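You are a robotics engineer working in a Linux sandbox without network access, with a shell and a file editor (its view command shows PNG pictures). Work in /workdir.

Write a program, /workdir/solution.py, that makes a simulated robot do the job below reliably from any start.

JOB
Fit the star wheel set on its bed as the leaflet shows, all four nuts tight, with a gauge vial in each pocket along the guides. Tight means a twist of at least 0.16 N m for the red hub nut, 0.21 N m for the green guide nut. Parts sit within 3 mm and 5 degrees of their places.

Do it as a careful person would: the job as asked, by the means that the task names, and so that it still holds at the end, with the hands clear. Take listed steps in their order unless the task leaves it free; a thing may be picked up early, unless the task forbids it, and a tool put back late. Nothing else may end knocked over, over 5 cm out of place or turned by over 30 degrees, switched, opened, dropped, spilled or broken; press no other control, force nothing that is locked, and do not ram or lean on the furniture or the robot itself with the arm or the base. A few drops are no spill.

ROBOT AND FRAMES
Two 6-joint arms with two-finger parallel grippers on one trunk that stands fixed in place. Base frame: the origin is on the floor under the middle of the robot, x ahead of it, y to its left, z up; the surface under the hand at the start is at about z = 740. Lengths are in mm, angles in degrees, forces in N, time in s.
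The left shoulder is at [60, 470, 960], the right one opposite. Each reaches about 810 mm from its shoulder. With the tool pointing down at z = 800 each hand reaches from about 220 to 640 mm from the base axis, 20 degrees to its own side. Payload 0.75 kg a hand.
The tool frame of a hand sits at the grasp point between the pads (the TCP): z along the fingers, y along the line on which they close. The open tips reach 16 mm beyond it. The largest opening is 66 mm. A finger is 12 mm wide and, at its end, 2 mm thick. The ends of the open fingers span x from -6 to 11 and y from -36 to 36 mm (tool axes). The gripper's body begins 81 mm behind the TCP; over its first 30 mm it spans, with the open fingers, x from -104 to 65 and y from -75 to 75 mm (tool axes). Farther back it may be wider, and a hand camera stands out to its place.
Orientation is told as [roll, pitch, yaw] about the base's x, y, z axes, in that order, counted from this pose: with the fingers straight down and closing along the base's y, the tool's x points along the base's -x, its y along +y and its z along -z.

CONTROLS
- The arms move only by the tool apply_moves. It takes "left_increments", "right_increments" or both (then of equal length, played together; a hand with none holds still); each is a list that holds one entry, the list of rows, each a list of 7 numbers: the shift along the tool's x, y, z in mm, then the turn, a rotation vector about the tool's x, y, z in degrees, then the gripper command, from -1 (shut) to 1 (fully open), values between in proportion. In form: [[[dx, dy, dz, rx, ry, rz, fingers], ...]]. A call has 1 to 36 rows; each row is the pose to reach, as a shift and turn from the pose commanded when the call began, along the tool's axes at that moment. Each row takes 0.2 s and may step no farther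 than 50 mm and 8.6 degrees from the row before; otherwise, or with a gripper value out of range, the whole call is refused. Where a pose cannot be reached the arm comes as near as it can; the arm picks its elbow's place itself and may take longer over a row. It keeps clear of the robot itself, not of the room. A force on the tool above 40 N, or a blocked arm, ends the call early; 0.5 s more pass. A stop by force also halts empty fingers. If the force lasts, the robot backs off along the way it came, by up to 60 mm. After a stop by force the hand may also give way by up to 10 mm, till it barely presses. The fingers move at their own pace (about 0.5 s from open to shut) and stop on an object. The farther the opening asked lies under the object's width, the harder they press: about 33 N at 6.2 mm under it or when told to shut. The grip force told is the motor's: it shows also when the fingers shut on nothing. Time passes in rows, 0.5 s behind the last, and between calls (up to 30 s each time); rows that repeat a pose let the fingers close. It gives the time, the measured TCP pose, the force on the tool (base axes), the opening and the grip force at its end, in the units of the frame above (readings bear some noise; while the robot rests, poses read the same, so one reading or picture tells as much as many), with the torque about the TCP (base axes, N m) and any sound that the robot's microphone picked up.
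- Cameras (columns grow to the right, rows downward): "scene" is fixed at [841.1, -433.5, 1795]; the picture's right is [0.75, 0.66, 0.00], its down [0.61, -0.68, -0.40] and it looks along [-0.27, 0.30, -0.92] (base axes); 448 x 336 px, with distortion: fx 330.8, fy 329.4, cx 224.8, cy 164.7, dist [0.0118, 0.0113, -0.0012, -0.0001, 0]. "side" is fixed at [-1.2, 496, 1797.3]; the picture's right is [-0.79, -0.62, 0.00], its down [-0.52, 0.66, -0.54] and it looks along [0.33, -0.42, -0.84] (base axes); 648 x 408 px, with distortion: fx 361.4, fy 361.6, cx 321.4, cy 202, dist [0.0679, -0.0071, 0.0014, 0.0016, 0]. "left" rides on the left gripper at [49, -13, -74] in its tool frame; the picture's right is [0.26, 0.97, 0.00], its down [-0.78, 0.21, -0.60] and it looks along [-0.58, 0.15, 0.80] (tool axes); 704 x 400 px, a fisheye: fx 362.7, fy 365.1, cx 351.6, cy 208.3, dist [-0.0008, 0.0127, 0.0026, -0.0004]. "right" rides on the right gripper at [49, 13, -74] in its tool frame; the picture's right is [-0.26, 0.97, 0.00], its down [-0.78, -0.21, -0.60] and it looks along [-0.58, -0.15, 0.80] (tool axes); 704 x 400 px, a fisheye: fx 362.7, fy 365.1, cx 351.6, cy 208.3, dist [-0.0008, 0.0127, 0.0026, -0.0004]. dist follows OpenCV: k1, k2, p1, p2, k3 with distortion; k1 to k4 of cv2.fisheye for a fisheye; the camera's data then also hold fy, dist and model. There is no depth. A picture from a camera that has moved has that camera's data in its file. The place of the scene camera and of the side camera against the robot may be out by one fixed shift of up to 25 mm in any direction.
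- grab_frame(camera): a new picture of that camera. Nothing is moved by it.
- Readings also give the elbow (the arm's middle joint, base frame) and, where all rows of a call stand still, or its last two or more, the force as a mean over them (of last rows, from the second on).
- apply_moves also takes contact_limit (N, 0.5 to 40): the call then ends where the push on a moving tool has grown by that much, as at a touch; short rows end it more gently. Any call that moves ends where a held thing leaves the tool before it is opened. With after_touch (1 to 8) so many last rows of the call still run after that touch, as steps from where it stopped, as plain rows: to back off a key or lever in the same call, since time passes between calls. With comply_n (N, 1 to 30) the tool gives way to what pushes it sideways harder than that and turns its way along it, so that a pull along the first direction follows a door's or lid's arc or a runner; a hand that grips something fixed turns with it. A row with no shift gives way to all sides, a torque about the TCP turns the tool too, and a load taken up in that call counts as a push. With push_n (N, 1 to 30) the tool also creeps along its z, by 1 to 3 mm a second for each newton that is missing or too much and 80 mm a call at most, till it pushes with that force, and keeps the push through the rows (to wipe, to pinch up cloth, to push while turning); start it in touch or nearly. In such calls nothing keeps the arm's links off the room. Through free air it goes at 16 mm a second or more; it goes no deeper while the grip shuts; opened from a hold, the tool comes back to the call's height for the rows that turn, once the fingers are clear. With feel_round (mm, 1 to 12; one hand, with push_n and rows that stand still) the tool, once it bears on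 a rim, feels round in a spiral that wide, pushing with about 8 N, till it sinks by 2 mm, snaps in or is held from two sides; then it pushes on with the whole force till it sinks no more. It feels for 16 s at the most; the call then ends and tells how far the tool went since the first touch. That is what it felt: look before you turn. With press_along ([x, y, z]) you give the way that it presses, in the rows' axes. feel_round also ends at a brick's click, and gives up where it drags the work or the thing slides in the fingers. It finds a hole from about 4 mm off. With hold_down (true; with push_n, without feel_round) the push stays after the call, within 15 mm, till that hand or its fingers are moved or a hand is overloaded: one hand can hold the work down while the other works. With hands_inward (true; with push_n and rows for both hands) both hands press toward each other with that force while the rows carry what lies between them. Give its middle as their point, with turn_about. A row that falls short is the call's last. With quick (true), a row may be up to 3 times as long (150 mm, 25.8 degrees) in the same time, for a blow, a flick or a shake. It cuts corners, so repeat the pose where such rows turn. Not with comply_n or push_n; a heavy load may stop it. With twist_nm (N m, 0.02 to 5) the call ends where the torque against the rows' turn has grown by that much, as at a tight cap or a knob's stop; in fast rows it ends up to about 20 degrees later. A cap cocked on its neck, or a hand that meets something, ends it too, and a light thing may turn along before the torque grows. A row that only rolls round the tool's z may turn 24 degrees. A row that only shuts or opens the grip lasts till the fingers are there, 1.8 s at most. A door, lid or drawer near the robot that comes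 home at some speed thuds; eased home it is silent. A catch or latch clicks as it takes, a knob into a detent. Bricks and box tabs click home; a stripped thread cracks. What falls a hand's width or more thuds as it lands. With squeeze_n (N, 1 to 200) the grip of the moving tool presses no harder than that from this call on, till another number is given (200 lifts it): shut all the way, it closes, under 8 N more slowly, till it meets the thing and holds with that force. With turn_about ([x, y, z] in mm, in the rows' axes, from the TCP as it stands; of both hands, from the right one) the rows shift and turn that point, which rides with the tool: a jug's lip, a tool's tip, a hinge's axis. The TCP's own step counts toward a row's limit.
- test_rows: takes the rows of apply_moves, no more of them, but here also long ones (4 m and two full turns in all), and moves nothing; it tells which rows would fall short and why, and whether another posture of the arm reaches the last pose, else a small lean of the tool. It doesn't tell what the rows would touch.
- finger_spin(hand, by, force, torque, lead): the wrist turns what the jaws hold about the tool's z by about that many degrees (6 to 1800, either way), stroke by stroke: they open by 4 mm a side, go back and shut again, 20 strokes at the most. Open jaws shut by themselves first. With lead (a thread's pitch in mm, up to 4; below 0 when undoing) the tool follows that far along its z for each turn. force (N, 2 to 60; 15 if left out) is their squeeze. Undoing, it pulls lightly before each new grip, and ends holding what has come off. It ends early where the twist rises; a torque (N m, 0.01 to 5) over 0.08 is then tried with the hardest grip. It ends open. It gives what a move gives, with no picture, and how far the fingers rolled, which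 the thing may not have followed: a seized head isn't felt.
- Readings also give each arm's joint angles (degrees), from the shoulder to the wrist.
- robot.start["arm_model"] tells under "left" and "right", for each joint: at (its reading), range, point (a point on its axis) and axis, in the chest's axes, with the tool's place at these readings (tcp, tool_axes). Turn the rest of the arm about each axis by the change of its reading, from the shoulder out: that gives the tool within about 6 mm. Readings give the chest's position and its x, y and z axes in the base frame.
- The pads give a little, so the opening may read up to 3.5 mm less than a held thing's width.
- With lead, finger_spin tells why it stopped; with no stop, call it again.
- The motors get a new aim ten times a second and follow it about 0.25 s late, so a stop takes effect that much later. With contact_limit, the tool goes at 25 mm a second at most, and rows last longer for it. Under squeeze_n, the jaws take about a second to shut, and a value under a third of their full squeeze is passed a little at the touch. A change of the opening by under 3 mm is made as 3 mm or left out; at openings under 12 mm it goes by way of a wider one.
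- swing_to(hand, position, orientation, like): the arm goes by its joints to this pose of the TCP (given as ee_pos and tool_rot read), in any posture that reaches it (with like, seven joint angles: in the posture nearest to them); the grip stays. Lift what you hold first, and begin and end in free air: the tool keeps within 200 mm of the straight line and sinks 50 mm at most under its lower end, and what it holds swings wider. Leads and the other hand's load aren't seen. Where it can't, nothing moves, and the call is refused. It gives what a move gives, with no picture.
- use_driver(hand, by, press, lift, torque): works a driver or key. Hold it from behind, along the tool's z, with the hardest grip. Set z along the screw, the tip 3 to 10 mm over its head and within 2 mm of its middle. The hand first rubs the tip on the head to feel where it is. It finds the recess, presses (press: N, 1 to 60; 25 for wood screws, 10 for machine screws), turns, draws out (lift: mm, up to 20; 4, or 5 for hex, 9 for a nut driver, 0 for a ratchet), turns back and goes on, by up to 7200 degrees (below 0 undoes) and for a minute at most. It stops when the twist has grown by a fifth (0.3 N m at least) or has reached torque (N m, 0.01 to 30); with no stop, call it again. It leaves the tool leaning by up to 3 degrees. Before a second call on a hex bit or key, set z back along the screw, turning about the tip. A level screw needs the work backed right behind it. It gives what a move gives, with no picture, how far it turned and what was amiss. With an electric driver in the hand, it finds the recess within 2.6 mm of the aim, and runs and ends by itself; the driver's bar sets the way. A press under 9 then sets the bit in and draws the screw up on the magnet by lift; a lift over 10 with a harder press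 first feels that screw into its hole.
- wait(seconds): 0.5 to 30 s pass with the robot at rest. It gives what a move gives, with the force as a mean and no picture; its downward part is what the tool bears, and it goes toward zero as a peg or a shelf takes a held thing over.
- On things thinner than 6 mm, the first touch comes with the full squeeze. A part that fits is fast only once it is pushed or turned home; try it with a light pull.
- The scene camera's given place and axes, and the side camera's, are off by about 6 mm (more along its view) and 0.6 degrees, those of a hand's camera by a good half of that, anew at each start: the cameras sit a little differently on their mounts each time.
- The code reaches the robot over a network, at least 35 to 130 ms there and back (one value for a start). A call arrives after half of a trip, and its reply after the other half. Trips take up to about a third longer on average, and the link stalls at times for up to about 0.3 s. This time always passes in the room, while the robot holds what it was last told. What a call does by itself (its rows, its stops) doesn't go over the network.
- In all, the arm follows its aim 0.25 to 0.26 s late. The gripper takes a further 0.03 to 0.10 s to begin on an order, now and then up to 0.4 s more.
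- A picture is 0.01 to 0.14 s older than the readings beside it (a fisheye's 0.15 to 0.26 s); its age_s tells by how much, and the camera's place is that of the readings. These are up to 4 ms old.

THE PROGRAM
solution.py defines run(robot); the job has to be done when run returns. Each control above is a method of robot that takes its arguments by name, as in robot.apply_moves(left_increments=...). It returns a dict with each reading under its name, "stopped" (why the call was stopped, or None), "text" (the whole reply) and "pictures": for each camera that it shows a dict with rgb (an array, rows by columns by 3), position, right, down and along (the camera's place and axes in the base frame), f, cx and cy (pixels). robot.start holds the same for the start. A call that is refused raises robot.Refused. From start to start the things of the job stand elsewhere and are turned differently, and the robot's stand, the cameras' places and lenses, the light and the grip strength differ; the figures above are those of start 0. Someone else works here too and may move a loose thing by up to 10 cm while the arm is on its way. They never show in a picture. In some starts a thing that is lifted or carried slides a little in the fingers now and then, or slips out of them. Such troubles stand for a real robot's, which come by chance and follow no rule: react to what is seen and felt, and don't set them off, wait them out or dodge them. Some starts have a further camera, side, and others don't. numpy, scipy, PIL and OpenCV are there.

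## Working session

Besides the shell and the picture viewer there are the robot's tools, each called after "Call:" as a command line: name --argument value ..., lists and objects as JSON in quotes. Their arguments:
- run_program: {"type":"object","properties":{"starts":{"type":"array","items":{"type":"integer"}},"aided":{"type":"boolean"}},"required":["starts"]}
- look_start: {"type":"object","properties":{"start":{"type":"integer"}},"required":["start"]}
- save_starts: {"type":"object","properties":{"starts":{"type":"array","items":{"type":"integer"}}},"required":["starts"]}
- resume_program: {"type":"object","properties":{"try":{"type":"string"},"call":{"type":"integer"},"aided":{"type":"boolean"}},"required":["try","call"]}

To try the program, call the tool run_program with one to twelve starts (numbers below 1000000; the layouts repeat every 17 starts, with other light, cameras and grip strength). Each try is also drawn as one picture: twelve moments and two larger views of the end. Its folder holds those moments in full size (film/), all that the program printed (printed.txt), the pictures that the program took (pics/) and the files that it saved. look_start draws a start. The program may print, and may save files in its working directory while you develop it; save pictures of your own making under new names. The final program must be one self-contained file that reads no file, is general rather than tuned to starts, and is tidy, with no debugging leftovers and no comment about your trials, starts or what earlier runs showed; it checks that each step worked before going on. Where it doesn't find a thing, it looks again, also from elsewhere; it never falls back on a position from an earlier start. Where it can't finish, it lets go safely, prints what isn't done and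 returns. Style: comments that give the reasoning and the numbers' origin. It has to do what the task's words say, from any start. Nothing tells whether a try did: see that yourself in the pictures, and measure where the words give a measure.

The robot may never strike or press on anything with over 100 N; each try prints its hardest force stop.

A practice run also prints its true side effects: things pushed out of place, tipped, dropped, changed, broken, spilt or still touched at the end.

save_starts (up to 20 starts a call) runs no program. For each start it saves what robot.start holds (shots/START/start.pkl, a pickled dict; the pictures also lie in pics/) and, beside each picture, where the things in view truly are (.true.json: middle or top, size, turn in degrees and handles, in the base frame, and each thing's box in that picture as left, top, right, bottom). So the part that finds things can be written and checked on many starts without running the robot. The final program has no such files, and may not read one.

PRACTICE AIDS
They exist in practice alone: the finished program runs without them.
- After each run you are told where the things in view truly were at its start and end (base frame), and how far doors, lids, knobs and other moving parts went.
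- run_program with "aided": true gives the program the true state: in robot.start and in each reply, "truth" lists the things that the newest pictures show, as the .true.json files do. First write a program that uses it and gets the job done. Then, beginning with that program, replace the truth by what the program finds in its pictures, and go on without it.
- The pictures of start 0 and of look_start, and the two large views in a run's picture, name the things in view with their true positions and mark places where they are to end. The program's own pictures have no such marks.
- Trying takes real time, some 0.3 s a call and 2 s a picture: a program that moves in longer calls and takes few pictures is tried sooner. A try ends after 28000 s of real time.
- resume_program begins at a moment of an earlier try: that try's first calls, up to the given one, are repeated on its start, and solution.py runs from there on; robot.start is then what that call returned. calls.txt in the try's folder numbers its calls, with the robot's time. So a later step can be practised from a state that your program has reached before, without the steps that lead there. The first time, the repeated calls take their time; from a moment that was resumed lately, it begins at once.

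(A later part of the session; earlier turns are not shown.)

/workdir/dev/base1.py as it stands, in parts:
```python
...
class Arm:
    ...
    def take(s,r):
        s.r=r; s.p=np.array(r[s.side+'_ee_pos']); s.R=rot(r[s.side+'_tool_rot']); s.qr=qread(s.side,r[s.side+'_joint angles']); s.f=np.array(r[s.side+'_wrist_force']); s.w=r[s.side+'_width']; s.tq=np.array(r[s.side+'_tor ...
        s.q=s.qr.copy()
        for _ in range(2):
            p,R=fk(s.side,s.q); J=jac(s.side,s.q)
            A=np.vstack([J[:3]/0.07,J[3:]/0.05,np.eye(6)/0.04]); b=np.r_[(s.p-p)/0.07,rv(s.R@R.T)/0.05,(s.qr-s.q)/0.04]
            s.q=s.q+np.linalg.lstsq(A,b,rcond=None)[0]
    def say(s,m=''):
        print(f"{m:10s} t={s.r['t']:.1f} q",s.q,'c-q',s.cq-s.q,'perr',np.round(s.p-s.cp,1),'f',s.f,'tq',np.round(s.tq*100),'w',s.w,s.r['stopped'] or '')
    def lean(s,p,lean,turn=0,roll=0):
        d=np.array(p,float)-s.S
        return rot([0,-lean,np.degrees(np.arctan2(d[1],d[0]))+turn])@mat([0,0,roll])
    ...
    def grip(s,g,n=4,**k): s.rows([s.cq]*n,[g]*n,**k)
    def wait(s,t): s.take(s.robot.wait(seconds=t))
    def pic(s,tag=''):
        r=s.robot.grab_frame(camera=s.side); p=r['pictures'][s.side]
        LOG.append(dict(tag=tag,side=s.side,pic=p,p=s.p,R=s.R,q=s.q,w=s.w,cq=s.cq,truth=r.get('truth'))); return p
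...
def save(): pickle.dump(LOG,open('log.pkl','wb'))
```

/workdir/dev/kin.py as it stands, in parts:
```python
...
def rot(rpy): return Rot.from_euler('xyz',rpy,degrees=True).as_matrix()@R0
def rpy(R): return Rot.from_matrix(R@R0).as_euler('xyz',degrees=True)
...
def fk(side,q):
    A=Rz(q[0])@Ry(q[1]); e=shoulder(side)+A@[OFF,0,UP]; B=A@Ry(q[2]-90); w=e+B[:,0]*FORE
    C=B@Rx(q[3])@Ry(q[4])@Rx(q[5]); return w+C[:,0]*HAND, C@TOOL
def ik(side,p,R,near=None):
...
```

```bash
cd /workdir; cat dev/kin.py dev/base1.py dev/lib.py dev/t.py tools/v.py
```

```text
import numpy as np, cv2, pickle, time
from scipy.spatial.transform import Rotation as Rot
np.set_printoptions(precision=2,suppress=True,linewidth=220)
R0=np.diag([-1.,1,-1])
def rot(rpy): return Rot.from_euler('xyz',rpy,degrees=True).as_matrix()@R0
def rpy(R): return Rot.from_matrix(R@R0).as_euler('xyz',degrees=True)
def rv(R): return Rot.from_matrix(R).as_rotvec(degrees=True)
def mat(v): return Rot.from_rotvec(v,degrees=True).as_matrix()
def Rx(a): a=np.radians(a); c,s=np.cos(a),np.sin(a); return np.array([[1,0,0],[0,c,-s],[0,s,c]])
def Ry(a): a=np.radians(a); c,s=np.cos(a),np.sin(a); return np.array([[c,0,s],[0,1,0],[-s,0,c]])
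def Rz(a): a=np.radians(a); c,s=np.cos(a),np.sin(a); return np.array([[c,-s,0],[s,c,0],[0,0,1]])
UP,OFF,FORE,HAND=300.,59.55,300.,199.74
UPL=np.hypot(UP,OFF); UPA=np.degrees(np.arctan2(OFF,UP))
TOOL=Ry(90)
def shoulder(side): return np.array([60,470. if side=='left' else -470.,960.])
def qread(side,q7):
    q=np.delete(np.array(q7,float),2)
    return q*np.array([-1,1,1,-1,1,-1]) if side=='left' else q
def fk(side,q):
    A=Rz(q[0])@Ry(q[1]); e=shoulder(side)+A@[OFF,0,UP]; B=A@Ry(q[2]-90); w=e+B[:,0]*FORE
    C=B@Rx(q[3])@Ry(q[4])@Rx(q[5]); return w+C[:,0]*HAND, C@TOOL
def ik(side,p,R,near=None):
    w=p-HAND*R[:,2]-shoulder(side); h=np.hypot(w[0],w[1]); d=np.linalg.norm(w)
    if d>UPL+FORE-1e-6: return None
    bend=np.degrees(np.arccos((d*d-UPL**2-FORE**2)/(2*UPL*FORE))); a=np.degrees(np.arccos((d*d+UPL**2-FORE**2)/(2*UPL*d)))
    q0=np.degrees(np.arctan2(w[1],w[0])); q1=90-UPA-a-np.degrees(np.arctan2(w[2],h)); q2=bend+UPA
    M=(Rz(q0)@Ry(q1+q2-90)).T@R@TOOL.T
    q4=np.degrees(np.arccos(np.clip(M[0,0],-1,1))); q3=np.degrees(np.arctan2(M[1,0],-M[2,0])); q5=np.degrees(np.arctan2(M[0,1],M[0,2]))
    wrap=lambda x:(x+180)%360-180
    c=[np.array([q0,q1,q2,q3,q4,q5]),np.array([q0,q1,q2,wrap(q3+180),-q4,wrap(q5+180)])]
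    return c[0] if near is None else min(c,key=lambda q:np.abs(q-near).sum())
LOG=[]
class Arm:
    def __init__(s,robot,side):
        s.robot=robot; s.side=side; s.S=shoulder(side); s.take(robot.start); s.cq=s.q.copy(); s.cp,s.cR=fk(side,s.cq); s.g=1.
    def take(s,r):
        s.r=r; s.p=np.array(r[s.side+'_ee_pos']); s.R=rot(r[s.side+'_tool_rot']); s.qr=qread(s.side,r[s.side+'_joint angles']); s.f=np.array(r[s.side+'_wrist_force']); s.w=r[s.side+'_width']; s.tq=np.array(r[s.side+'_torque'])
        s.q=s.qr.copy()
        for _ in range(2):
            p,R=fk(s.side,s.q); J=jac(s.side,s.q)
            A=np.vstack([J[:3]/0.07,J[3:]/0.05,np.eye(6)/0.04]); b=np.r_[(s.p-p)/0.07,rv(s.R@R.T)/0.05,(s.qr-s.q)/0.04]
            s.q=s.q+np.linalg.lstsq(A,b,rcond=None)[0]
    def say(s,m=''):
        print(f"{m:10s} t={s.r['t']:.1f} q",s.q,'c-q',s.cq-s.q,'perr',np.round(s.p-s.cp,1),'f',s.f,'tq',np.round(s.tq*100),'w',s.w,s.r['stopped'] or '')
    def lean(s,p,lean,turn=0,roll=0):
        d=np.array(p,float)-s.S
        return rot([0,-lean,np.degrees(np.arctan2(d[1],d[0]))+turn])@mat([0,0,roll])
    def swing(s,p,R):
        s.take(s.robot.swing_to(hand=s.side,position=list(map(float,p)),orientation=rpy(R).tolist())); s.cp,s.cR=np.array(p,float),R; s.cq=ik(s.side,s.cp,s.cR,s.q)
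    def rows(s,qs,gs=None,**k):
        poses=[fk(s.side,q) for q in qs]
        rows=[[*(s.cR.T@(p-s.cp)),*rv(s.cR.T@R),s.g if gs is None else gs[i]] for i,(p,R) in enumerate(poses)]
        s.take(s.robot.apply_moves(**{s.side+'_increments':[[list(map(float,r)) for r in rows]]},**k))
        s.cp,s.cR=poses[-1]; s.cq=np.array(qs[-1])
        if gs is not None: s.g=gs[-1]
    def goq(s,q,step=4,hold=0,**k):
        n=int(max(1,np.ceil(np.abs((q-s.cq)*[1.5,1.7,1.3,.8,1,.8]).max()/step)))
        qs=[s.cq+(q-s.cq)*i/n for i in range(1,n+1)]+[q]*hold
        for i in range(0,len(qs),36): s.rows(qs[i:i+36],**k)
    def go(s,p,R,**k): s.goq(ik(s.side,np.array(p,float),R),**k)
    def grip(s,g,n=4,**k): s.rows([s.cq]*n,[g]*n,**k)
    def wait(s,t): s.take(s.robot.wait(seconds=t))
    def pic(s,tag=''):
        r=s.robot.grab_frame(camera=s.side); p=r['pictures'][s.side]
        LOG.append(dict(tag=tag,side=s.side,pic=p,p=s.p,R=s.R,q=s.q,w=s.w,cq=s.cq,truth=r.get('truth'))); return p
def jac(side,q):
    p,R=fk(side,q); J=np.zeros((6,6))
    for i in range(6):
        d=np.zeros(6); d[i]=0.01; p2,R2=fk(side,q+d); J[:,i]=np.r_[p2-p,rv(R2@R.T)]/0.01
    return J
def save(): pickle.dump(LOG,open('log.pkl','wb'))
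import glob,pickle,sys,time
for f in sorted(glob.glob('/workdir/src/[0-9]*.py')): exec(compile(open(f).read(),f,'exec'))
np.set_printoptions(precision=2,suppress=True,linewidth=200)
def draw(view,things,blockers=(),sc=2,col=(0,255,255),im=None,most=3000):
    if im is None:
        im=cv2.resize(view.rgb[...,::-1],None,fx=sc,fy=sc,interpolation=cv2.INTER_CUBIC).copy()
        m=cv2.resize(view.blind.astype(np.uint8),None,fx=sc,fy=sc,interpolation=cv2.INTER_NEAREST)>0; im[m,2]=np.maximum(im[m,2],70)
    if things:
        p,_=sighted(view,things,blockers,most)
        for u,v in view.pixels(p): cv2.circle(im,(int(((u+.5)*sc-.5)*16),int(((v+.5)*sc-.5)*16)),10,col,-1,cv2.LINE_AA,4)
    return im
def sheet(ims,cols,name='view/a.png',flip=True,labels=None):
    ims=[(i[::-1,::-1] if flip else i).copy() for i in ims]
    for k,i in enumerate(ims): cv2.putText(i,str(labels[k] if labels else k),(5,20),0,0.6,(0,255,0),2)
    h=max(i.shape[0] for i in ims); w=max(i.shape[1] for i in ims)
    ims=[cv2.copyMakeBorder(i,0,h-i.shape[0],0,w-i.shape[1],0) for i in ims]
    while len(ims)%cols: ims.append(ims[0]*0)
    cv2.imwrite(name,np.vstack([np.hstack(ims[i:i+cols]) for i in range(0,len(ims),cols)]))
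from scipy.spatial import cKDTree
def darkview(pic):
    v=View(pic); v.blind=cv2.dilate((v.smooth.max(2)<62).astype(np.uint8),np.ones((7,7)))>0; return v
def shapefit(make,G,free,views,poses,sig,rounds=4,extra=None,gs=None,verbose=True,widths=None):
    """make(G)->list of (shape, pose); joint fit of dimensions and poses"""
    G=dict(G); G0=dict(G); poses=list(poses); P0=list(poses)
    for it in range(rounds):
        width=(widths or [2.5,2,1.5,1,1,.8,.8,.8,.8,.8])[it]
        base=make(G); var=[make({**G,k:G[k]+0.1}) for k in free]
        n=len(free); H=np.zeros((n+6*len(views),)*2); b=np.zeros(len(H)); sh=[]
        for i,(v,T) in enumerate(zip(views,poses)):
            p,st=sighted(v,[(s,T@f) for s,f in base],most=2500)
            px=v.pixels(p); nr=unit(v.pixels(p+.1*st)-px)[:,::-1]*(-1,1)
            off,w=v.edges_across(px,nr,int(3*width)+1); pull=w*np.exp(-.5*(off/width)**2); tr=pull.sum(1)/(pull.sum(1)+.15); tg=(pull*off).sum(1)/(pull.sum(1)+1e-9)
            sh.append((w*np.exp(-.5*off**2)).max(1).mean())
            J=np.zeros((len(p),len(H))); po=moved(inverse(T),p); so=unit(st@T[:3,:3])
            for k,th in enumerate(var):
                c=np.vstack([np.c_[moved(f,e[:,:3]),e[:,3:]@f[:3,:3].T] for s,f in th for e in [s.contours(inverse(T@f)[:3,3])]]); t=unit(c[:,3:])
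                feat=lambda P,t: np.c_[P,2*(t[:,[0,1,2,0,0,1]]*t[:,[0,1,2,1,2,2]])]
                j=cKDTree(feat(c[:,:3],t)).query(feat(po,so))[1]; d=c[j,:3]-po; d-=t[j]*(d*t[j]).sum(1)[:,None]; d[np.linalg.norm(d,axis=1)>.45]=0
                J[:,k]=((v.pixels(moved(T,po+d))-px)*nr).sum(1)/.1
            for k in range(6): J[:,n+6*i+k]=((v.pixels(moved(T@nudge(.01*np.eye(6)[k]),po))-px)*nr).sum(1)/.01
            W=J.T*(tr*.2/width**2); H+=W@J; b+=W@tg
            s=slice(n+6*i,n+6*i+6); H[s,s]+=np.diag(1/np.array(sig)**2); b[s]-=gap(inverse(P0[i])@T,np.eye(4))/np.array(sig)**2
        for k,name in enumerate(free): s=(gs or {}).get(name,3.); H[k,k]+=1/s**2; b[k]-=(G[name]-G0[name])/s**2
        x=np.linalg.solve(H,b); sd=np.sqrt(np.diag(np.linalg.inv(H)))
        for k,name in enumerate(free): G[name]+=x[k]
        poses=[T@nudge(x[n+6*i:n+6*i+6]) for i,T in enumerate(poses)]
    if verbose: print(' '.join(f"{k}={G[k]:.2f}({sd[i]:.2f})" for i,k in enumerate(free)),'share',np.array(sh))
    return G,poses
exec(open('dev/lib.py').read())
I=np.eye(4)
def wheel(g):
    R,c,r=g['R'],g['c'],g['r']; a=np.degrees(np.arccos((R*R+c*c-r*r)/(2*R*c))); b=np.degrees(np.arccos((r*r+c*c-R*R)/(2*r*c)))
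    o=np.vstack([np.vstack([arc(R,45*k-22.5+a,45*k+22.5-a,count=4)[:-1],arc(r,45*k+22.5+180+b,45*k+22.5+180-b,c*heading(45*k+22.5)[:2],count=15)[:-1]]) for k in range(8)])
    h=box(-g['a'],g['a'],-g['a'],g['a'])
    return [(Shape(Solid(o,[(1,0),(1,g['h'])],[h]),Solid(arc(g['rb']),[(1,g['h']),(1,g['H'])],[h])),I)]
def guide(g):
    o=np.vstack([arc(g['ro'],-g['e'],g['e'],count=60),arc(g['ri'],g['e'],-g['e'],count=60)])
    return [(Shape(Solid(o,[(1,0),(1,g['h'])],[arc(g['rh'],middle=g['R']*heading(a)[:2],count=24) for a in(-90,0,90)])),I)]
def knob(g):
    t=np.arange(72)*5.; o=arc(1,count=72)*(1+g['l']*np.cos(np.radians(6*t))+g['l2']*np.cos(np.radians(12*t)))[:,None]
    return [(Shape(lathe([(g['rf'],0),(g['rf'],g['hf'])]),Solid(o,[(g['r'],g['hf']),(g['r'],g['H']-g['ch']),(g['r']-g['cr'],g['H'])]),lathe([(g['rt'],g['H']),(g['rt'],g['H']+.2)])),I)]
def ring(g): return [(Shape(lathe([(g['r'],0),(g['r'],g['h'])],g['b'])),I)]
def vial(g): return [(Shape(lathe([(g['r']-1,0),(g['r'],1.5),(g['r'],g['h1']),(g['r2'],g['h2']),(g['rn'],g['h3']),(g['rn'],g['h4'])]),lathe([(g['rc'],g['h4']),(g['rc'],g['H'])])),I)]
L=pickle.load(open('runs/008_start0/log.pkl','rb'))
def truthpose(e,name,near):
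    t=min([t for t in e['truth'] if t['name']==name],key=lambda t:np.hypot(*(np.array(t['centre'][:2])-near)))
    return t['centre'],t['yaw']
jobs=[('wheel',wheel,dict(R=64,c=56,r=16,a=7.5,h=10,H=22,rb=21),['R'],'star wheel',[(0,(649,-406)),(1,(649,-406)),(2,(683,-195)),(3,(683,-195)),(10,(683,-195))],0),
('guide',guide,dict(ro=100,ri=76,e=98,h=10,rh=4.6,R=88),['R'],'curved guide',[(13,(684,322)),(14,(684,322)),(15,(414,450)),(16,(414,450))],90),
('red',knob,dict(rf=12,hf=8,r=20,l=.06,l2=0,H=26,ch=2.5,cr=1.5,rt=7,),['H','l','l2'],'red hub nut',[(4,(516,-287)),(5,(516,-287))],0),
('green',knob,dict(rf=10,hf=8,r=13.4,l=.07,l2=0,H=26,ch=2.5,cr=1,rt=7),['H','l','l2'],'green guide nut',[(17,(503,301)),(20,(465,196)),(19,(465,196))],0),
('spacer',ring,dict(r=10,h=12,b=4.8),['h'],'post spacer',[(6,(333,-308)),(7,(333,-308)),(4,(556,-228))],0),
('collar',ring,dict(r=21,h=12,b=11),['h'],'shaft collar',[(9,(287,-154))],0),
('vial',vial,dict(r=15,h1=44,r2=13,h2=49,rn=8.5,h3=52,h4=57.5,rc=10,H=62),['r','H'],'gauge vial',[(19,(427,144)),(20,(427,144)),(20,(460,27))],0)]
ims=[]
for name,make,G,fixed,tn,obs,dy in jobs:
    if len(sys.argv)>1 and name not in sys.argv[1:]: continue
    V=[];P=[];B=make(G)
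    for i,near in obs:
        e=L[i]; v=darkview(e['pic']); c,yaw=truthpose(e,tn,near)
        if name=='collar': v.blind[:110]=False
        corr=turn([-5.5,3.9,0]) if e['side']=='left' else np.eye(3)
        if e['side']=='left': az=bearing(e['p']-[60,470,0]); corr=turn(-6.8*heading(az))
        told=pose(e['p'],corr)@pose(-e['p'])@v.told if 0 else pose(e['p'],corr.T)@pose(-e['p'])@v.told
        W=upright(c[0],c[1],740,yaw+dy)
        if name=='guide': W=W@pose((-42.5,0,0))
        f=max((fit(v,B,inverse(told)@W@upright(0,0,0,y),[8,8,8,2,2,4],search=70,tries=8) for y in ((0,30) if name in('red','green') else (0,))),key=lambda f:f.score)
        print(name,i,round(f.share,2),gap(told@f.pose,W)); V.append(v); P.append(f.pose)
    G,P=shapefit(make,G,[k for k in G if k not in fixed],V,P,[20,20,20,3,3,10],rounds=7,gs=dict(cr=.5,ch=1))
    for v,T in list(zip(V,P))[:2]:
        im=draw(v,[(make(G)[0][0],T)],sc=4,most=500); px=v.pixels(moved(T,make(G)[0][0].edges[:,:3]))*4; lo=np.maximum(px.min(0)-20,0).astype(int); hi=(px.max(0)+20).astype(int)
        im=im[lo[1]:hi[1],lo[0]:hi[0]]; s=min(480/im.shape[1],400/im.shape[0]); ims.append(cv2.resize(im,None,fx=s,fy=s,interpolation=cv2.INTER_AREA))
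sheet(ims,4)
import sys,cv2,numpy as np
# usage: v.py out scale cols files...  (hand pictures are turned upright)
out,sc,cols=sys.argv[1],float(sys.argv[2]),int(sys.argv[3])
ims=[]
for f in sys.argv[4:]:
    crop=None
    if '@' in f: f,c=f.split('@'); crop=[int(x) for x in c.split(',')]
    im=cv2.imread(f)
    if im.shape[:2]==(400,704): im=im[::-1,::-1]
    if crop: im=im[crop[1]:crop[3],crop[0]:crop[2]]
    im=cv2.resize(im,None,fx=sc,fy=sc,interpolation=cv2.INTER_CUBIC).copy()
    cv2.putText(im,f.split('/')[-1],(5,15),0,0.5,(0,255,255),1)
    ims.append(im)
h=max(i.shape[0] for i in ims); w=max(i.shape[1] for i in ims)
ims=[cv2.copyMakeBorder(i,0,h-i.shape[0],0,w-i.shape[1],0) for i in ims]
while len(ims)%cols: ims.append(ims[0]*0)
cv2.imwrite(out,np.vstack([np.hstack(ims[i:i+cols]) for i in range(0,len(ims),cols)]))
```

View /workdir/start0/pics/000_scene.png

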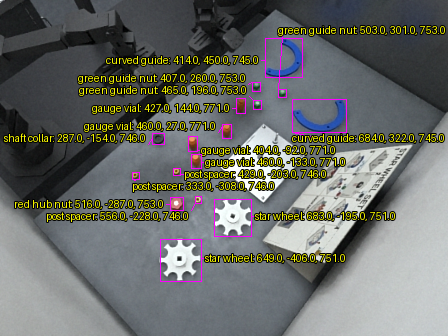

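```bash
cd /workdir; cat dev/e3.py; ls runs/008_start0 runs/008_start0/pics runs/008_start0/film; ls shots/0 shots/0/pics; cat shots/0/pics/*scene.true.json | head -c 1500
```

```text
def run(robot):
    L,R=Arm(robot,'left'),Arm(robot,'right')
    R.swing([350,-300,1000],rot([0,0,0])); R.say()
    L.swing([400,150,1000],rot([0,0,0])); L.say()
    def look(A,P,dist,lean,tag,turn=0):
        Rr=A.lean(P,lean,turn); sg=-1 if A.side=='left' else 1
        d=np.array([-.47,-.15*sg,.87]); d/=np.linalg.norm(d)
        p=np.array(P,float)-Rr@(np.array([49,13*sg,-74])+d*dist)+[0,0,12]
        if ik(A.side,p,Rr) is None: print('no',tag); return
        A.go(p+[0,0,40],Rr); A.go(p,Rr,hold=2); A.say(tag); A.pic(tag)
    def up(A):
        p,Rr=fk(A.side,A.cq); w=p-A.S; w[2]=0; A.go(p+[0,0,70]-w/np.linalg.norm(w)*20,Rr)
    look(R,[649,-406,750],170,20,'wheel'); look(R,[649,-406,750],150,45,'wheel'); up(R)
    look(R,[683,-195,750],200,22,'wheel'); look(R,[683,-195,750],160,45,'wheel'); up(R)
    look(R,[516,-287,753],130,0,'red'); look(R,[516,-287,753],130,45,'red'); up(R)
    look(R,[333,-308,746],125,-15,'spacer'); look(R,[333,-308,746],125,35,'spacer'); up(R)
    look(R,[287,-154,746],130,-15,'collar'); look(R,[287,-154,746],130,30,'collar'); up(R)
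    up(R)
    look(R,[605,10,760],280,15,'bed'); look(R,[605,10,760],220,30,'bed');look(R,[605,10,790],170,45,'bed'); up(R)
    R.go([350,-300,1000],rot([0,0,0]))
    look(L,[684,322,745],220,15,'guide'); look(L,[684,322,745],170,35,'guide'); up(L)
    look(L,[414,450,745],220,-15,'guide'); look(L,[414,450,745],170,20,'guide'); up(L)
    look(L,[503,301,753],125,-5,'green'); look(L,[503,301,753],125,45,'green'); up(L)
    look(L,[427,144,780],160,0,'vial'); look(L,[427,144,780],150,40,'vial'); up(L)
    look(L,[605,10,760],300,5,'bed'); look(L,[605,10,760],230,20,'bed'); look(L,[605,10,790],150,40,'bed')
    save()
runs/008_start0:
calls.txt
film
film.png
log.pkl
pics
printed.txt
solution.py

runs/008_start0/film:
00_0s.png
01_15s.png
02_31s.png
03_45s.png
04_66s.png
05_82s.png
06_106s.png
07_120s.png
08_134s.png
09_157s.png
10_179s.png
11_197s.png

runs/008_start0/pics:
000_left.json
000_left.png
000_right.json
000_right.png
000_scene.json
000_scene.png
000_side.json
000_side.png
006_right.json
006_right.png
010_right.json
010_right.png
015_right.json
015_right.png
019_right.json
019_right.png
024_right.json
024_right.png
028_right.json
028_right.png
033_right.json
033_right.png
037_right.json
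037_right.png
042_right.json
042_right.png
047_right.json
047_right.png
054_right.json
054_right.png
057_right.json
057_right.png
061_right.json
061_right.png
067_left.json
067_left.png
071_left.json
071_left.png
076_left.json
076_left.png
079_left.json
079_left.png
084_left.json
084_left.png
088_left.json
088_left.png
093_left.json
093_left.png
097_left.json
097_left.png
102_left.json
102_left.png
105_left.json
105_left.png
shots/0:
pics
start.pkl

shots/0/pics:
000_left.json
000_left.png
000_left.true.json
000_right.json
000_right.png
000_right.true.json
000_scene.json
000_scene.png
000_scene.true.json
000_side.json
000_side.png
000_side.true.json
{"time_s": 0.0, "things": [{"name": "shaft collar", "centre": [287.0, -154.0, 746.0], "size": [42.0, 40.0, 12.0], "yaw": 94.0, "tilt": 0, "foot_top_z": [740.0, 752.0], "box": [152, 133, 164, 144]}, {"name": "star wheel", "centre": [683.0, -195.0, 751.0], "size": [127.0, 127.0, 22.0], "yaw": -70.0, "tilt": 0, "foot_top_z": [740.0, 762.0], "box": [214, 199, 251, 236]}, {"name": "curved guide", "centre": [414.0, 450.0, 745.0], "size": [199.0, 115.0, 10.0], "yaw": -73.0, "tilt": 0, "foot_top_z": [740.0, 750.0], "box": [265, 38, 302, 77]}, {"name": "star wheel", "centre": [649.0, -406.0, 751.0], "size": [127.0, 127.0, 22.0], "yaw": 135.0, "tilt": 0, "foot_top_z": [740.0, 762.0], "box": [160, 239, 201, 281]}, {"name": "curved guide", "centre": [684.0, 322.0, 745.0], "size": [199.0, 115.0, 10.0], "yaw": -122.0, "tilt": 0, "foot_top_z": [740.0, 750.0], "box": [292, 99, 346, 132]}, {"name": "post spacer", "centre": [333.0, -308.0, 746.0], "size": [20.0, 19.0, 12.0], "yaw": -112.0, "tilt": 0, "foot_top_z": [740.0, 752.0], "box": [132, 172, 139, 179]}, {"name": "post spacer", "centre": [429.0, -203.0, 746.0], "size": [20.0, 19.0, 12.0],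 "yaw": -170.0, "tilt": 0, "foot_top_z": [740.0, 752.0], "box": [173, 168, 180, 175]}, {"name": "post spacer", "centre": [556.0, -228.0, 746.0], "size": [20.0, 19.0, 12.0], "yaw": -33.0, "tilt": 0, "foot_top_z": [740.0, 752.0], "box": [195, 196, 201, 203]}, {"name": "gauge vial", "centre": [427.0, 144.0, 771.0], "size": [30.0, 30.0, 62.0], "yaw": 156.0, "
```

```bash
cd /workdir; P=runs/008_start0/pics; python tools/v.py view/a.png 1 2 $P/097_left.png $P/102_left.png $P/105_left.png $P/061_right.png $P/028_right.png $P/093_left.png; cat runs/008_start0/printed.txt | cut -c1-230 | head -30
```

```text
           t=1.4 q [ 30.59  -1.33 105.14   0.09  78.06  30.72] c-q [-0.21 -1.84  0.18 -0.09 -0.2  -0.34] perr [ 0.3  2.  -9.9] f [4.2 2.7 1.3] tq [-7.  8. -2.] w 65.9 
           t=2.4 q [-43.48  22.29  71.27  -0.09  86.96 -43.43] c-q [ 0.21 -0.35 -0.11  0.09 -0.07  0.16] perr [-1.7 -1.2 -3.4] f [ 2.  -1.3  2.2] tq [10. 11. -1.] w 65.9 
wheel      t=7.4 q [ 7.68 34.87 88.46 -0.62 37.28  2.19] c-q [ 0.05 -0.3   0.26 -0.25 -0.56 -0.06] perr [-1.  -0.1 -2.1] f [1.4 1.  1. ] tq [-1. 10. -3.] w 65.9 
wheel      t=16.3 q [   7.63   35.3   109.47 -172.99    8.69  173.81] c-q [-0.06 -0.27 -0.24 -0.99  0.61  1.22] perr [-4.1 -0.3 -5.3] f [-0.6 -0.5  2.6] tq [ 2. 14.  2.] w 65.9 
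wheel      t=26.2 q [25.69 44.03 68.41 -1.27 46.09  2.62] c-q [-0.03 -0.55  0.37  0.31 -0.34 -0.23] perr [-0.1 -0.6 -3.9] f [2.2 0.  1.2] tq [-6. 11.  0.] w 65.9 
wheel      t=30.7 q [ 25.18  44.84  87.9  -14.37   3.59  15.23] c-q [-0.04 -0.31 -0.29 -3.76 -0.58  3.82] perr [-4.1 -1.3 -6.7] f [-1.8 -1.9  2. ] tq [-7. 17. -6.] w 65.9 
red        t=37.2 q [22.76 36.93 85.94 -0.09 57.52  0.74] c-q [-0.12 -0.36  0.09  0.09 -0.12  0.03] perr [-1.1  0.4 -2.6] f [1.1 0.7 2.1] tq [-8. 13.  0.] w 65.9 
red        t=47.0 q [  23.03   27.55  128.55 -175.8    19.92  173.01] c-q [ 0.03 -0.15 -0.17 -1.84  0.87  5.62] perr [-2.8 -3.7 -4.1] f [-1.7  0.5  2.7] tq [-13.  10.   9.] w 65.9 
spacer     t=58.5 q [ 31.52  22.93 115.88  -0.01  56.14   1.  ] c-q [ 0.06 -0.02  0.13  0.29 -0.07 -0.29] perr [ 1.2 -0.6  0.2] f [0.7 0.6 2.7] tq [-9. 10. -1.] w 65.9 
spacer     t=67.2 q [  32.86    1.01  157.24 -172.49   12.53  171.93] c-q [-0.29 11.51  0.27 -4.96 12.52  7.31] perr [-1.  -1.1 34.1] f [0.9 0.8 0.3] tq [-11.   9.  19.] w 65.9 
collar     t=78.2 q [55.08 28.01 96.48 -0.02 70.86  0.92] c-q [ 0.08  3.77  1.49  0.26 -5.61 -0.2 ] perr [ 1.3 -0.5 35.5] f [0.6 1.6 2.1] tq [-12.   3.  -1.] w 65.9 
collar     t=89.5 q [ 56.02   8.01 139.81 -35.11   2.78  36.49] c-q [  -0.27    7.54    0.76 -138.16    3.36  138.06] perr [ 1.7  0.1 36. ] f [0.2 1.4 0.3] tq [-9.  4.  0.] w 65.9 
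bed        t=107.6 q [44.9  46.25 43.82 -1.6  77.    3.33] c-q [-0.51 -1.76  6.47  0.77 -6.75 -0.14] perr [-2.3  1.5 15.1] f [5.8 5.9 1.8] tq [-10.   8.   3.] w 65.9 
bed        t=111.4 q [43.87 39.88 69.84 -2.31 40.98  3.61] c-q [-0.3   2.64  1.52  0.45 -4.83 -0.2 ] perr [-3.  -0.4 30.3] f [0.7 1.3 1.4] tq [-8. 12. -6.] w 65.9 
bed        t=114.5 q [43.03 41.76 75.28 -4.3  18.47  4.6 ] c-q [-0.26  3.39  0.85  0.14 -4.7   0.44] perr [-1.6  0.7 33. ] f [1.5 2.  0.9] tq [-6. 10. -2.] w 65.9 
guide      t=124.4 q [-15.65  37.77  74.77   0.51  53.18  -2.2 ] c-q [ 0.05 -0.44  0.07  0.23 -0.34 -0.43] perr [-1.8 -0.6 -4.2] f [ 0.9 -0.6  2. ] tq [ 5. 13. -1.] w 65.9 
guide      t=128.3 q [-14.97  38.52  92.5    3.51  14.5   -4.39] c-q [ 0.07 -0.41  0.15  0.11 -0.23 -0.41] perr [-1.  -0.5 -3.6] f [ 2.1 -0.5  1.4] tq [ 2. 14.  3.] w 65.9 
guide      t=135.0 q [ -6.48  14.09 108.23  -0.82  73.01  -2.85] c-q [ 0.26 -0.08 -0.17  0.01 -0.09  0.21] perr [-1.7 -1.4 -0.9] f [0.1 0.1 0.6] tq [ 1. 12. -2.] w 65.9 
guide      t=140.1 q [ -6.23   2.22 145.2    3.88  12.91  -6.52] c-q [-0.08  0.19  0.12  1.06 -0.58 -1.21] perr [-0.6 -0.2  0.8] f [ 0.6 -0.9  3.3] tq [ 1. 16.  5.] w 65.9 
green      t=148.7 q [-21.46  38.15  84.1    0.    63.2   -0.82] c-q [-0.1  -0.2   0.29 -0.07 -0.54  0.18] perr [-0.2  1.2 -0.3] f [ 1.3 -0.6  2.1] tq [ 4. 14.  2.] w 65.9 
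green      t=158.3 q [ -22.03   26.78  131.28  174.79   22.01 -175.52] c-q [ 0.06 -0.15 -0.2   3.21  0.7  -3.41] perr [-2.3  4.9 -3.9] f [-2.8  1.3  1.6] tq [-11.  -8.  16.] w 65.9 
vial       t=169.7 q [-42.88  29.32  87.98  -0.02  63.29  -1.33] c-q [-0.08 -0.28  0.05  0.02 -0.35 -0.03] perr [-0.6  1.4 -2.1] f [ 0.3 -0.4  1.8] tq [7. 8. 1.] w 65.9 
vial       t=178.7 q [ -43.45   17.91  129.55  171.89    7.19 -173.12] c-q [ 0.08 -0.09  0.09 -0.53  0.35  0.34] perr [-1.  -0.4 -1. ] f [ 0.1 -0.8  2.3] tq [ 4. 10.  4.] w 65.9 
no bed
bed        t=193.0 q [-42.44  45.67  58.39   0.89  56.49  -2.4 ] c-q [ 0.02 -0.38 -0.04  0.04 -0.11 -0.23] perr [-1.1  0.6 -4.5] f [2.  0.6 2.2] tq [11. 12.  0.] w 65.9 
bed        t=196.5 q [-41.27  48.5   67.94   1.01  24.61  -1.51] c-q [ 0.08 -0.52  0.2   0.61 -0.72 -0.76] perr [-2.8  0.1 -6.2] f [ 0.1 -0.9  2.2] tq [ 6. 12. -5.] w 65.9 
```

View /workdir/view/a.png

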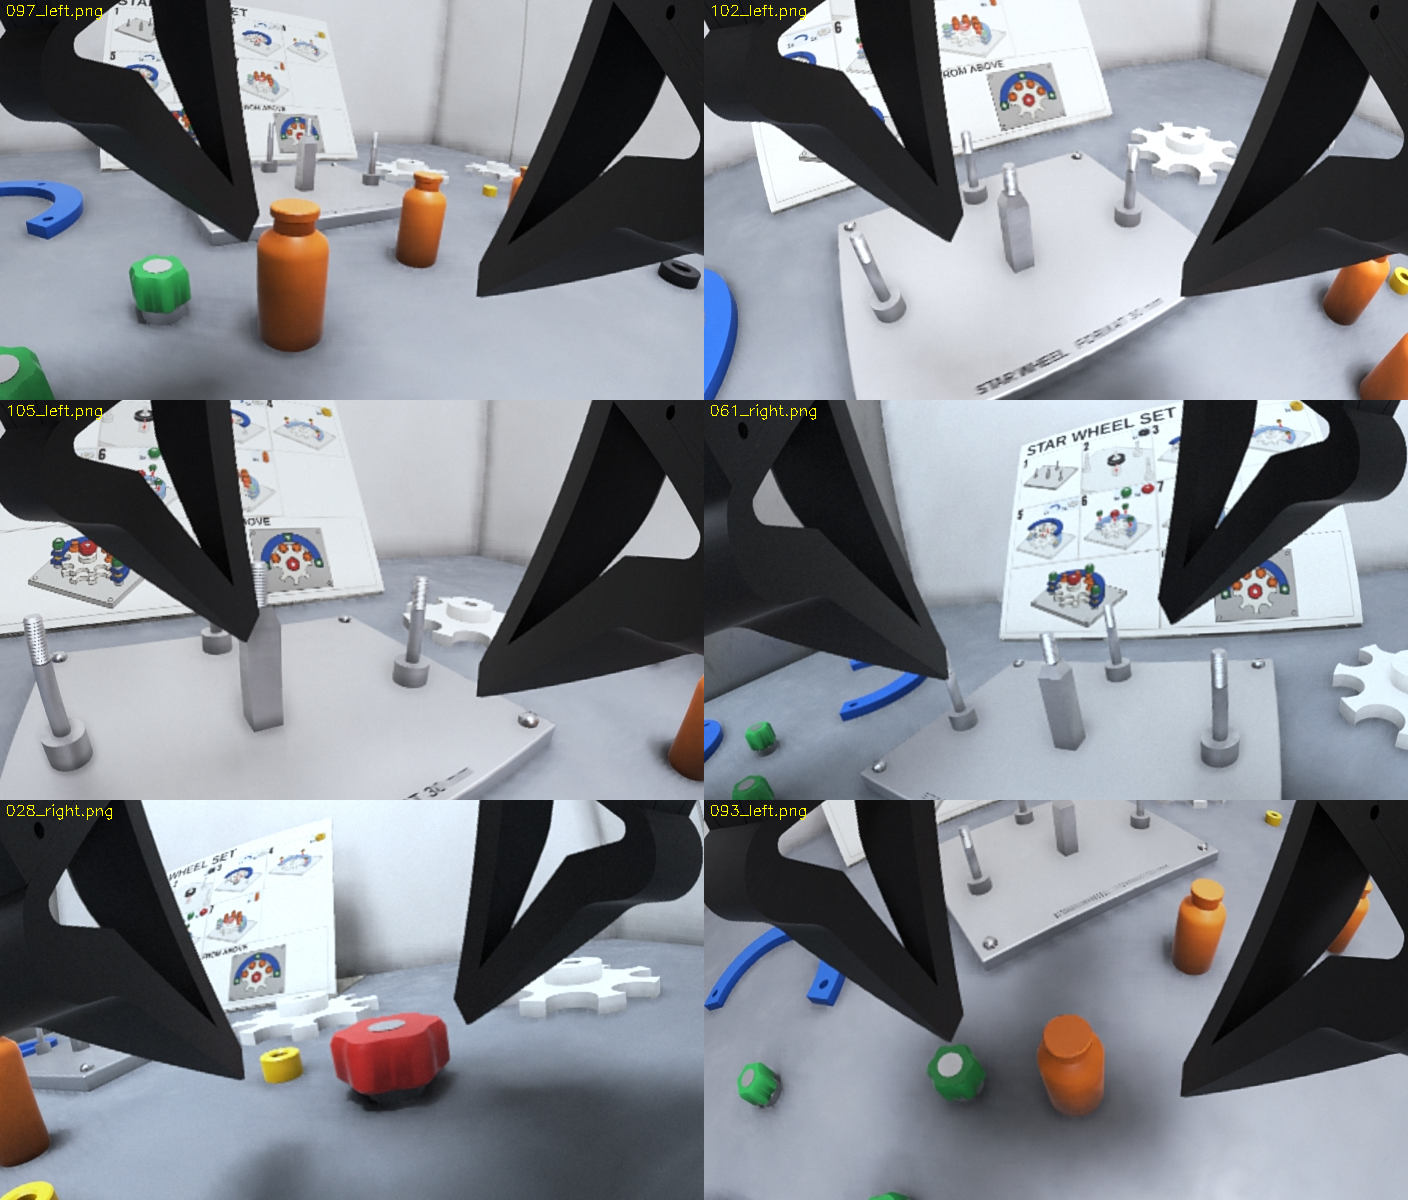

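View /workdir/runs/008_start0/film.png

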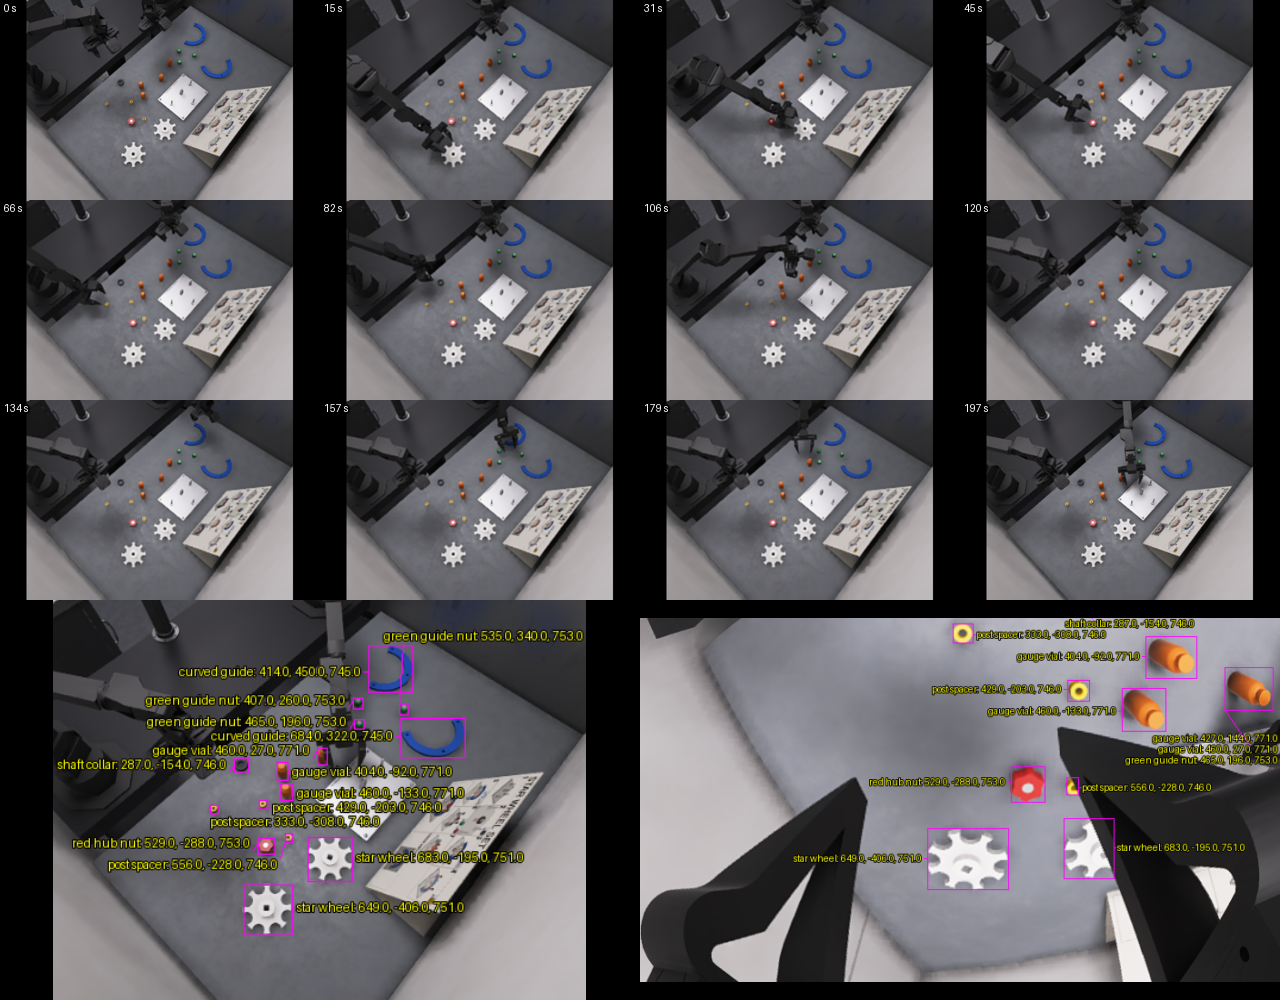

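```bash
cd /workdir; cat runs/004_start0/solution.py | tail -30; ls runs/004_start0/pics runs/005_start0/pics runs/003_start0/pics | grep png | tr '\n' ' '; tail -22 runs/005_start0/solution.py; python - <<'E'
import pickle
for r in ('004','005','006','007'):
    try:
        L=pickle.load(open(f'runs/{r}_start0/log.pkl','rb')); print(r,len(L),[(e.get('tag'),e.get('side'),e.get('w')) for e in L][:40])
    except Exception as e: print(r,e)
E
```

```text
import numpy as np, cv2, pickle, time
from scipy.spatial.transform import Rotation as Rot
R0=np.diag([-1.,1,-1])
def rot(rpy): return Rot.from_euler('xyz',rpy,degrees=True).as_matrix()@R0
def show(r):
    print(r['text']); print('keys',list(r.keys()), 'pics',list(r.get('pictures',{}).keys())); 
def run(robot):
    s=robot.start
    t=time.time()
    r=robot.swing_to(hand='right',position=[350,-350,1050],orientation=[0,0,0]); print(time.time()-t)
    r=robot.apply_moves(left_increments=[[[0,0,0,0,-4*i,0,1] for i in range(1,4)]]); show(r); print(time.time()-t)
    for p,o in (([600,100,1000],[0,-25,-10]),([680,130,1000],[0,-40,-15]),([720,120,960],[0,-50,-20]),([700,80,900],[0,-45,-30]),([690,50,900],[0,-55,-35]),([580,60,880],[0,-30,-35])):
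        try:
            r=robot.swing_to(hand='left',position=p,orientation=o); print(r['text'])
            r=robot.grab_frame(camera='left'); print(time.time()-t)
        except robot.Refused as e: print('refused',e)
    r=robot.grab_frame(camera='scene')
    r=robot.swing_to(hand='right',position=[470,-200,900],orientation=[0,-40,70]); print(time.time()-t)
    r=robot.grab_frame(camera='right')
000_left.png 000_right.png 000_scene.png 000_side.png 000_left.png 000_right.png 000_scene.png 000_side.png 008_left.png 011_left.png 012_scene.png 014_right.png 000_left.png 000_right.png 000_scene.png 000_side.png 006_left.png     def pic(s,tag=''):
        r=s.robot.grab_frame(camera=s.side); s.take(r); p=r['pictures'][s.side]
        LOG.append(dict(tag=tag,side=s.side,pic=p,p=s.p,R=s.R,q=s.q,w=s.w,cp=s.cp,cR=s.cR,truth=r.get('truth'))); return p
def save(): pickle.dump(LOG,open('log.pkl','wb'))
def run(robot):
    L,R=Arm(robot,'left'),Arm(robot,'right')
    R.go([350,-350,1050],rot([0,0,0])); R.say()
    p=[660,90,960]; L.go(p,L.lean(p,55,10)); L.say('go'); L.wait(1); L.say('wait'); L.wait(2); L.say('wait')
    L.pic('leaf')
    p=[700,130,1010]; L.go(p,L.lean(p,75,10),hold=2); L.say('go'); L.pic('leaf')
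    p=[730,160,1040]; L.go(p,L.lean(p,80,5),hold=2); L.say('go'); L.pic('leaf')
    p=[730,160,970]; L.go(p,L.lean(p,70,5),hold=2); L.say('go'); L.pic('leaf')
    p=[700,70,1020]; L.go(p,L.lean(p,78,5),hold=2); L.say('go'); L.pic('leaf')
    for p,l,t in (([560,100,950],30,0),([600,60,900],35,0),([660,50,880],55,0),([600,120,880],22,0),([540,60,850],40,0),([520,120,830],50,10),([620,180,850],35,-40),([500,20,880],35,25)):
        L.go(p,L.lean(p,l,t),hold=2); L.say('go'); L.pic('bed')
    p=np.array([600,60,900.]); L.go(p,L.lean(p,40,0),hold=2); L.say('go')
    for ax in (2,0,1):
        for d in (1,1,1,1,2,2,4,-1,-1,-1,-1,-2,-2,-4,-4,4):
            e=np.zeros(3); e[ax]=d; L.go(L.cp+e); L.say(f'{ax} {d}')
    for g in (0.5,0,-0.5,-1,1):
        L.grip(g); L.say(f'g {g}'); L.pic('grip')
    save()
004 [Errno 2] No such file or directory: 'runs/004_start0/log.pkl'
005 [Errno 2] No such file or directory: 'runs/005_start0/log.pkl'
006 18 [('leaf', 'left', 65.9), ('leaf', 'left', 65.9), ('leaf', 'left', 65.9), ('leaf', 'left', 65.9), ('leaf', 'left', 65.9), ('bed', 'left', 65.9), ('bed', 'left', 65.9), ('bed', 'left', 65.9), ('bed', 'left', 65.9), ('bed', 'left', 65.9), ('bed', 'left', 65.9), ('bed', 'left', 65.9), ('bed', 'left', 65.9), ('grip', 'left', 49.9), ('grip', 'left', 33.0), ('grip', 'left', 17.0), ('grip', 'left', 0.0), ('grip', 'left', 65.9)]
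007 21 [('j0 -2', 'left', 65.9), ('j0 1', 'left', 65.9), ('j0 -2', 'left', 65.9), ('j1 -2', 'left', 65.9), ('j1 1', 'left', 65.9), ('j1 -2', 'left', 65.9), ('j2 -2', 'left', 65.9), ('j2 1', 'left', 65.9), ('j2 -2', 'left', 65.9), ('j3 -2', 'left', 65.9), ('j3 1', 'left', 65.9), ('j3 -2', 'left', 65.9), ('j4 -2', 'left', 65.9), ('j4 1', 'left', 65.9), ('j4 -2', 'left', 65.9), ('j5 -2', 'left', 65.9), ('j5 1', 'left', 65.9), ('j5 -2', 'left', 65.9), ('side', 'right', 65.9), ('side', 'right', 65.9), ('side', 'right', 65.9)]
```

```bash
cd /workdir; cat > dev/e4.py <<'E'
def q7(side,q):
    q=np.array(q)*(np.array([-1,1,1,-1,1,-1]) if side=='left' else 1)
    return np.insert(q,2,0).tolist()
def swq(A,q):
    p,R=fk(A.side,q)
    A.take(A.robot.swing_to(hand=A.side,position=p.tolist(),orientation=rpy(R).tolist(),like=q7(A.side,q))); A.cp,A.cR,A.cq=p,R,q
def run(robot):
    L,R=Arm(robot,'left'),Arm(robot,'right')
    rng=np.random.default_rng(int(robot.start['left_ee_pos'][0]*10))
    park={'left':ik('left',np.array([380,480,1020.]),rot([0,-20,0])),'right':ik('right',np.array([380,-480,1020.]),rot([0,-20,0]))}
    for A in (R,L): swq(A,park[A.side])
    for A in (L,R):
        sg=-1 if A.side=='left' else 1
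        qs=[]
        while len(qs)<20:
            P=np.array([610,30,770.])+rng.normal(0,15,3)
            Rr=A.lean(P,rng.uniform(0,70),rng.uniform(-50,50),rng.normal(0,8))
            d=np.array([-.5,-.15*sg,.87]); d/=np.linalg.norm(d)
            p=P-Rr@(np.array([49,13*sg,-74])+d*rng.uniform(170,330))
            q=ik(A.side,p,Rr)
            if q is None: continue
            if abs(q[3])>95: q=np.array([*q[:3],(q[3])%360-180,-q[4],(q[5])%360-180])
            if p[2]<868 or (p+Rr@[65,0,-85])[2]<860 or abs(q[4])<5 or q[2]>140 or p[0]>680: continue
            qs.append(q)
        cur=A.cq
        while qs:
            q=qs.pop(int(np.argmin([np.abs(q-cur).max() for q in qs]))); cur=q
            try:
                p,Rr=fk(A.side,q)
                if np.abs(q-A.cq).max()>35:
                    for u in (A.cq,q): swq(A,u-[0,9,0,0,0,0])
                swq(A,q); A.wait(0.5); A.say('bed'); A.pic('bed')
            except robot.Refused as e: print('refused',q,e)
        swq(A,A.cq-[0,15,0,0,0,0]); swq(A,park[A.side])
        for g in (0.5,0,-0.5,-1,1):
            A.grip(g,5); A.pic('grip')
    save()
E
cat dev/kin.py dev/base1.py dev/e4.py > solution.py
```

```text
(no output)
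```

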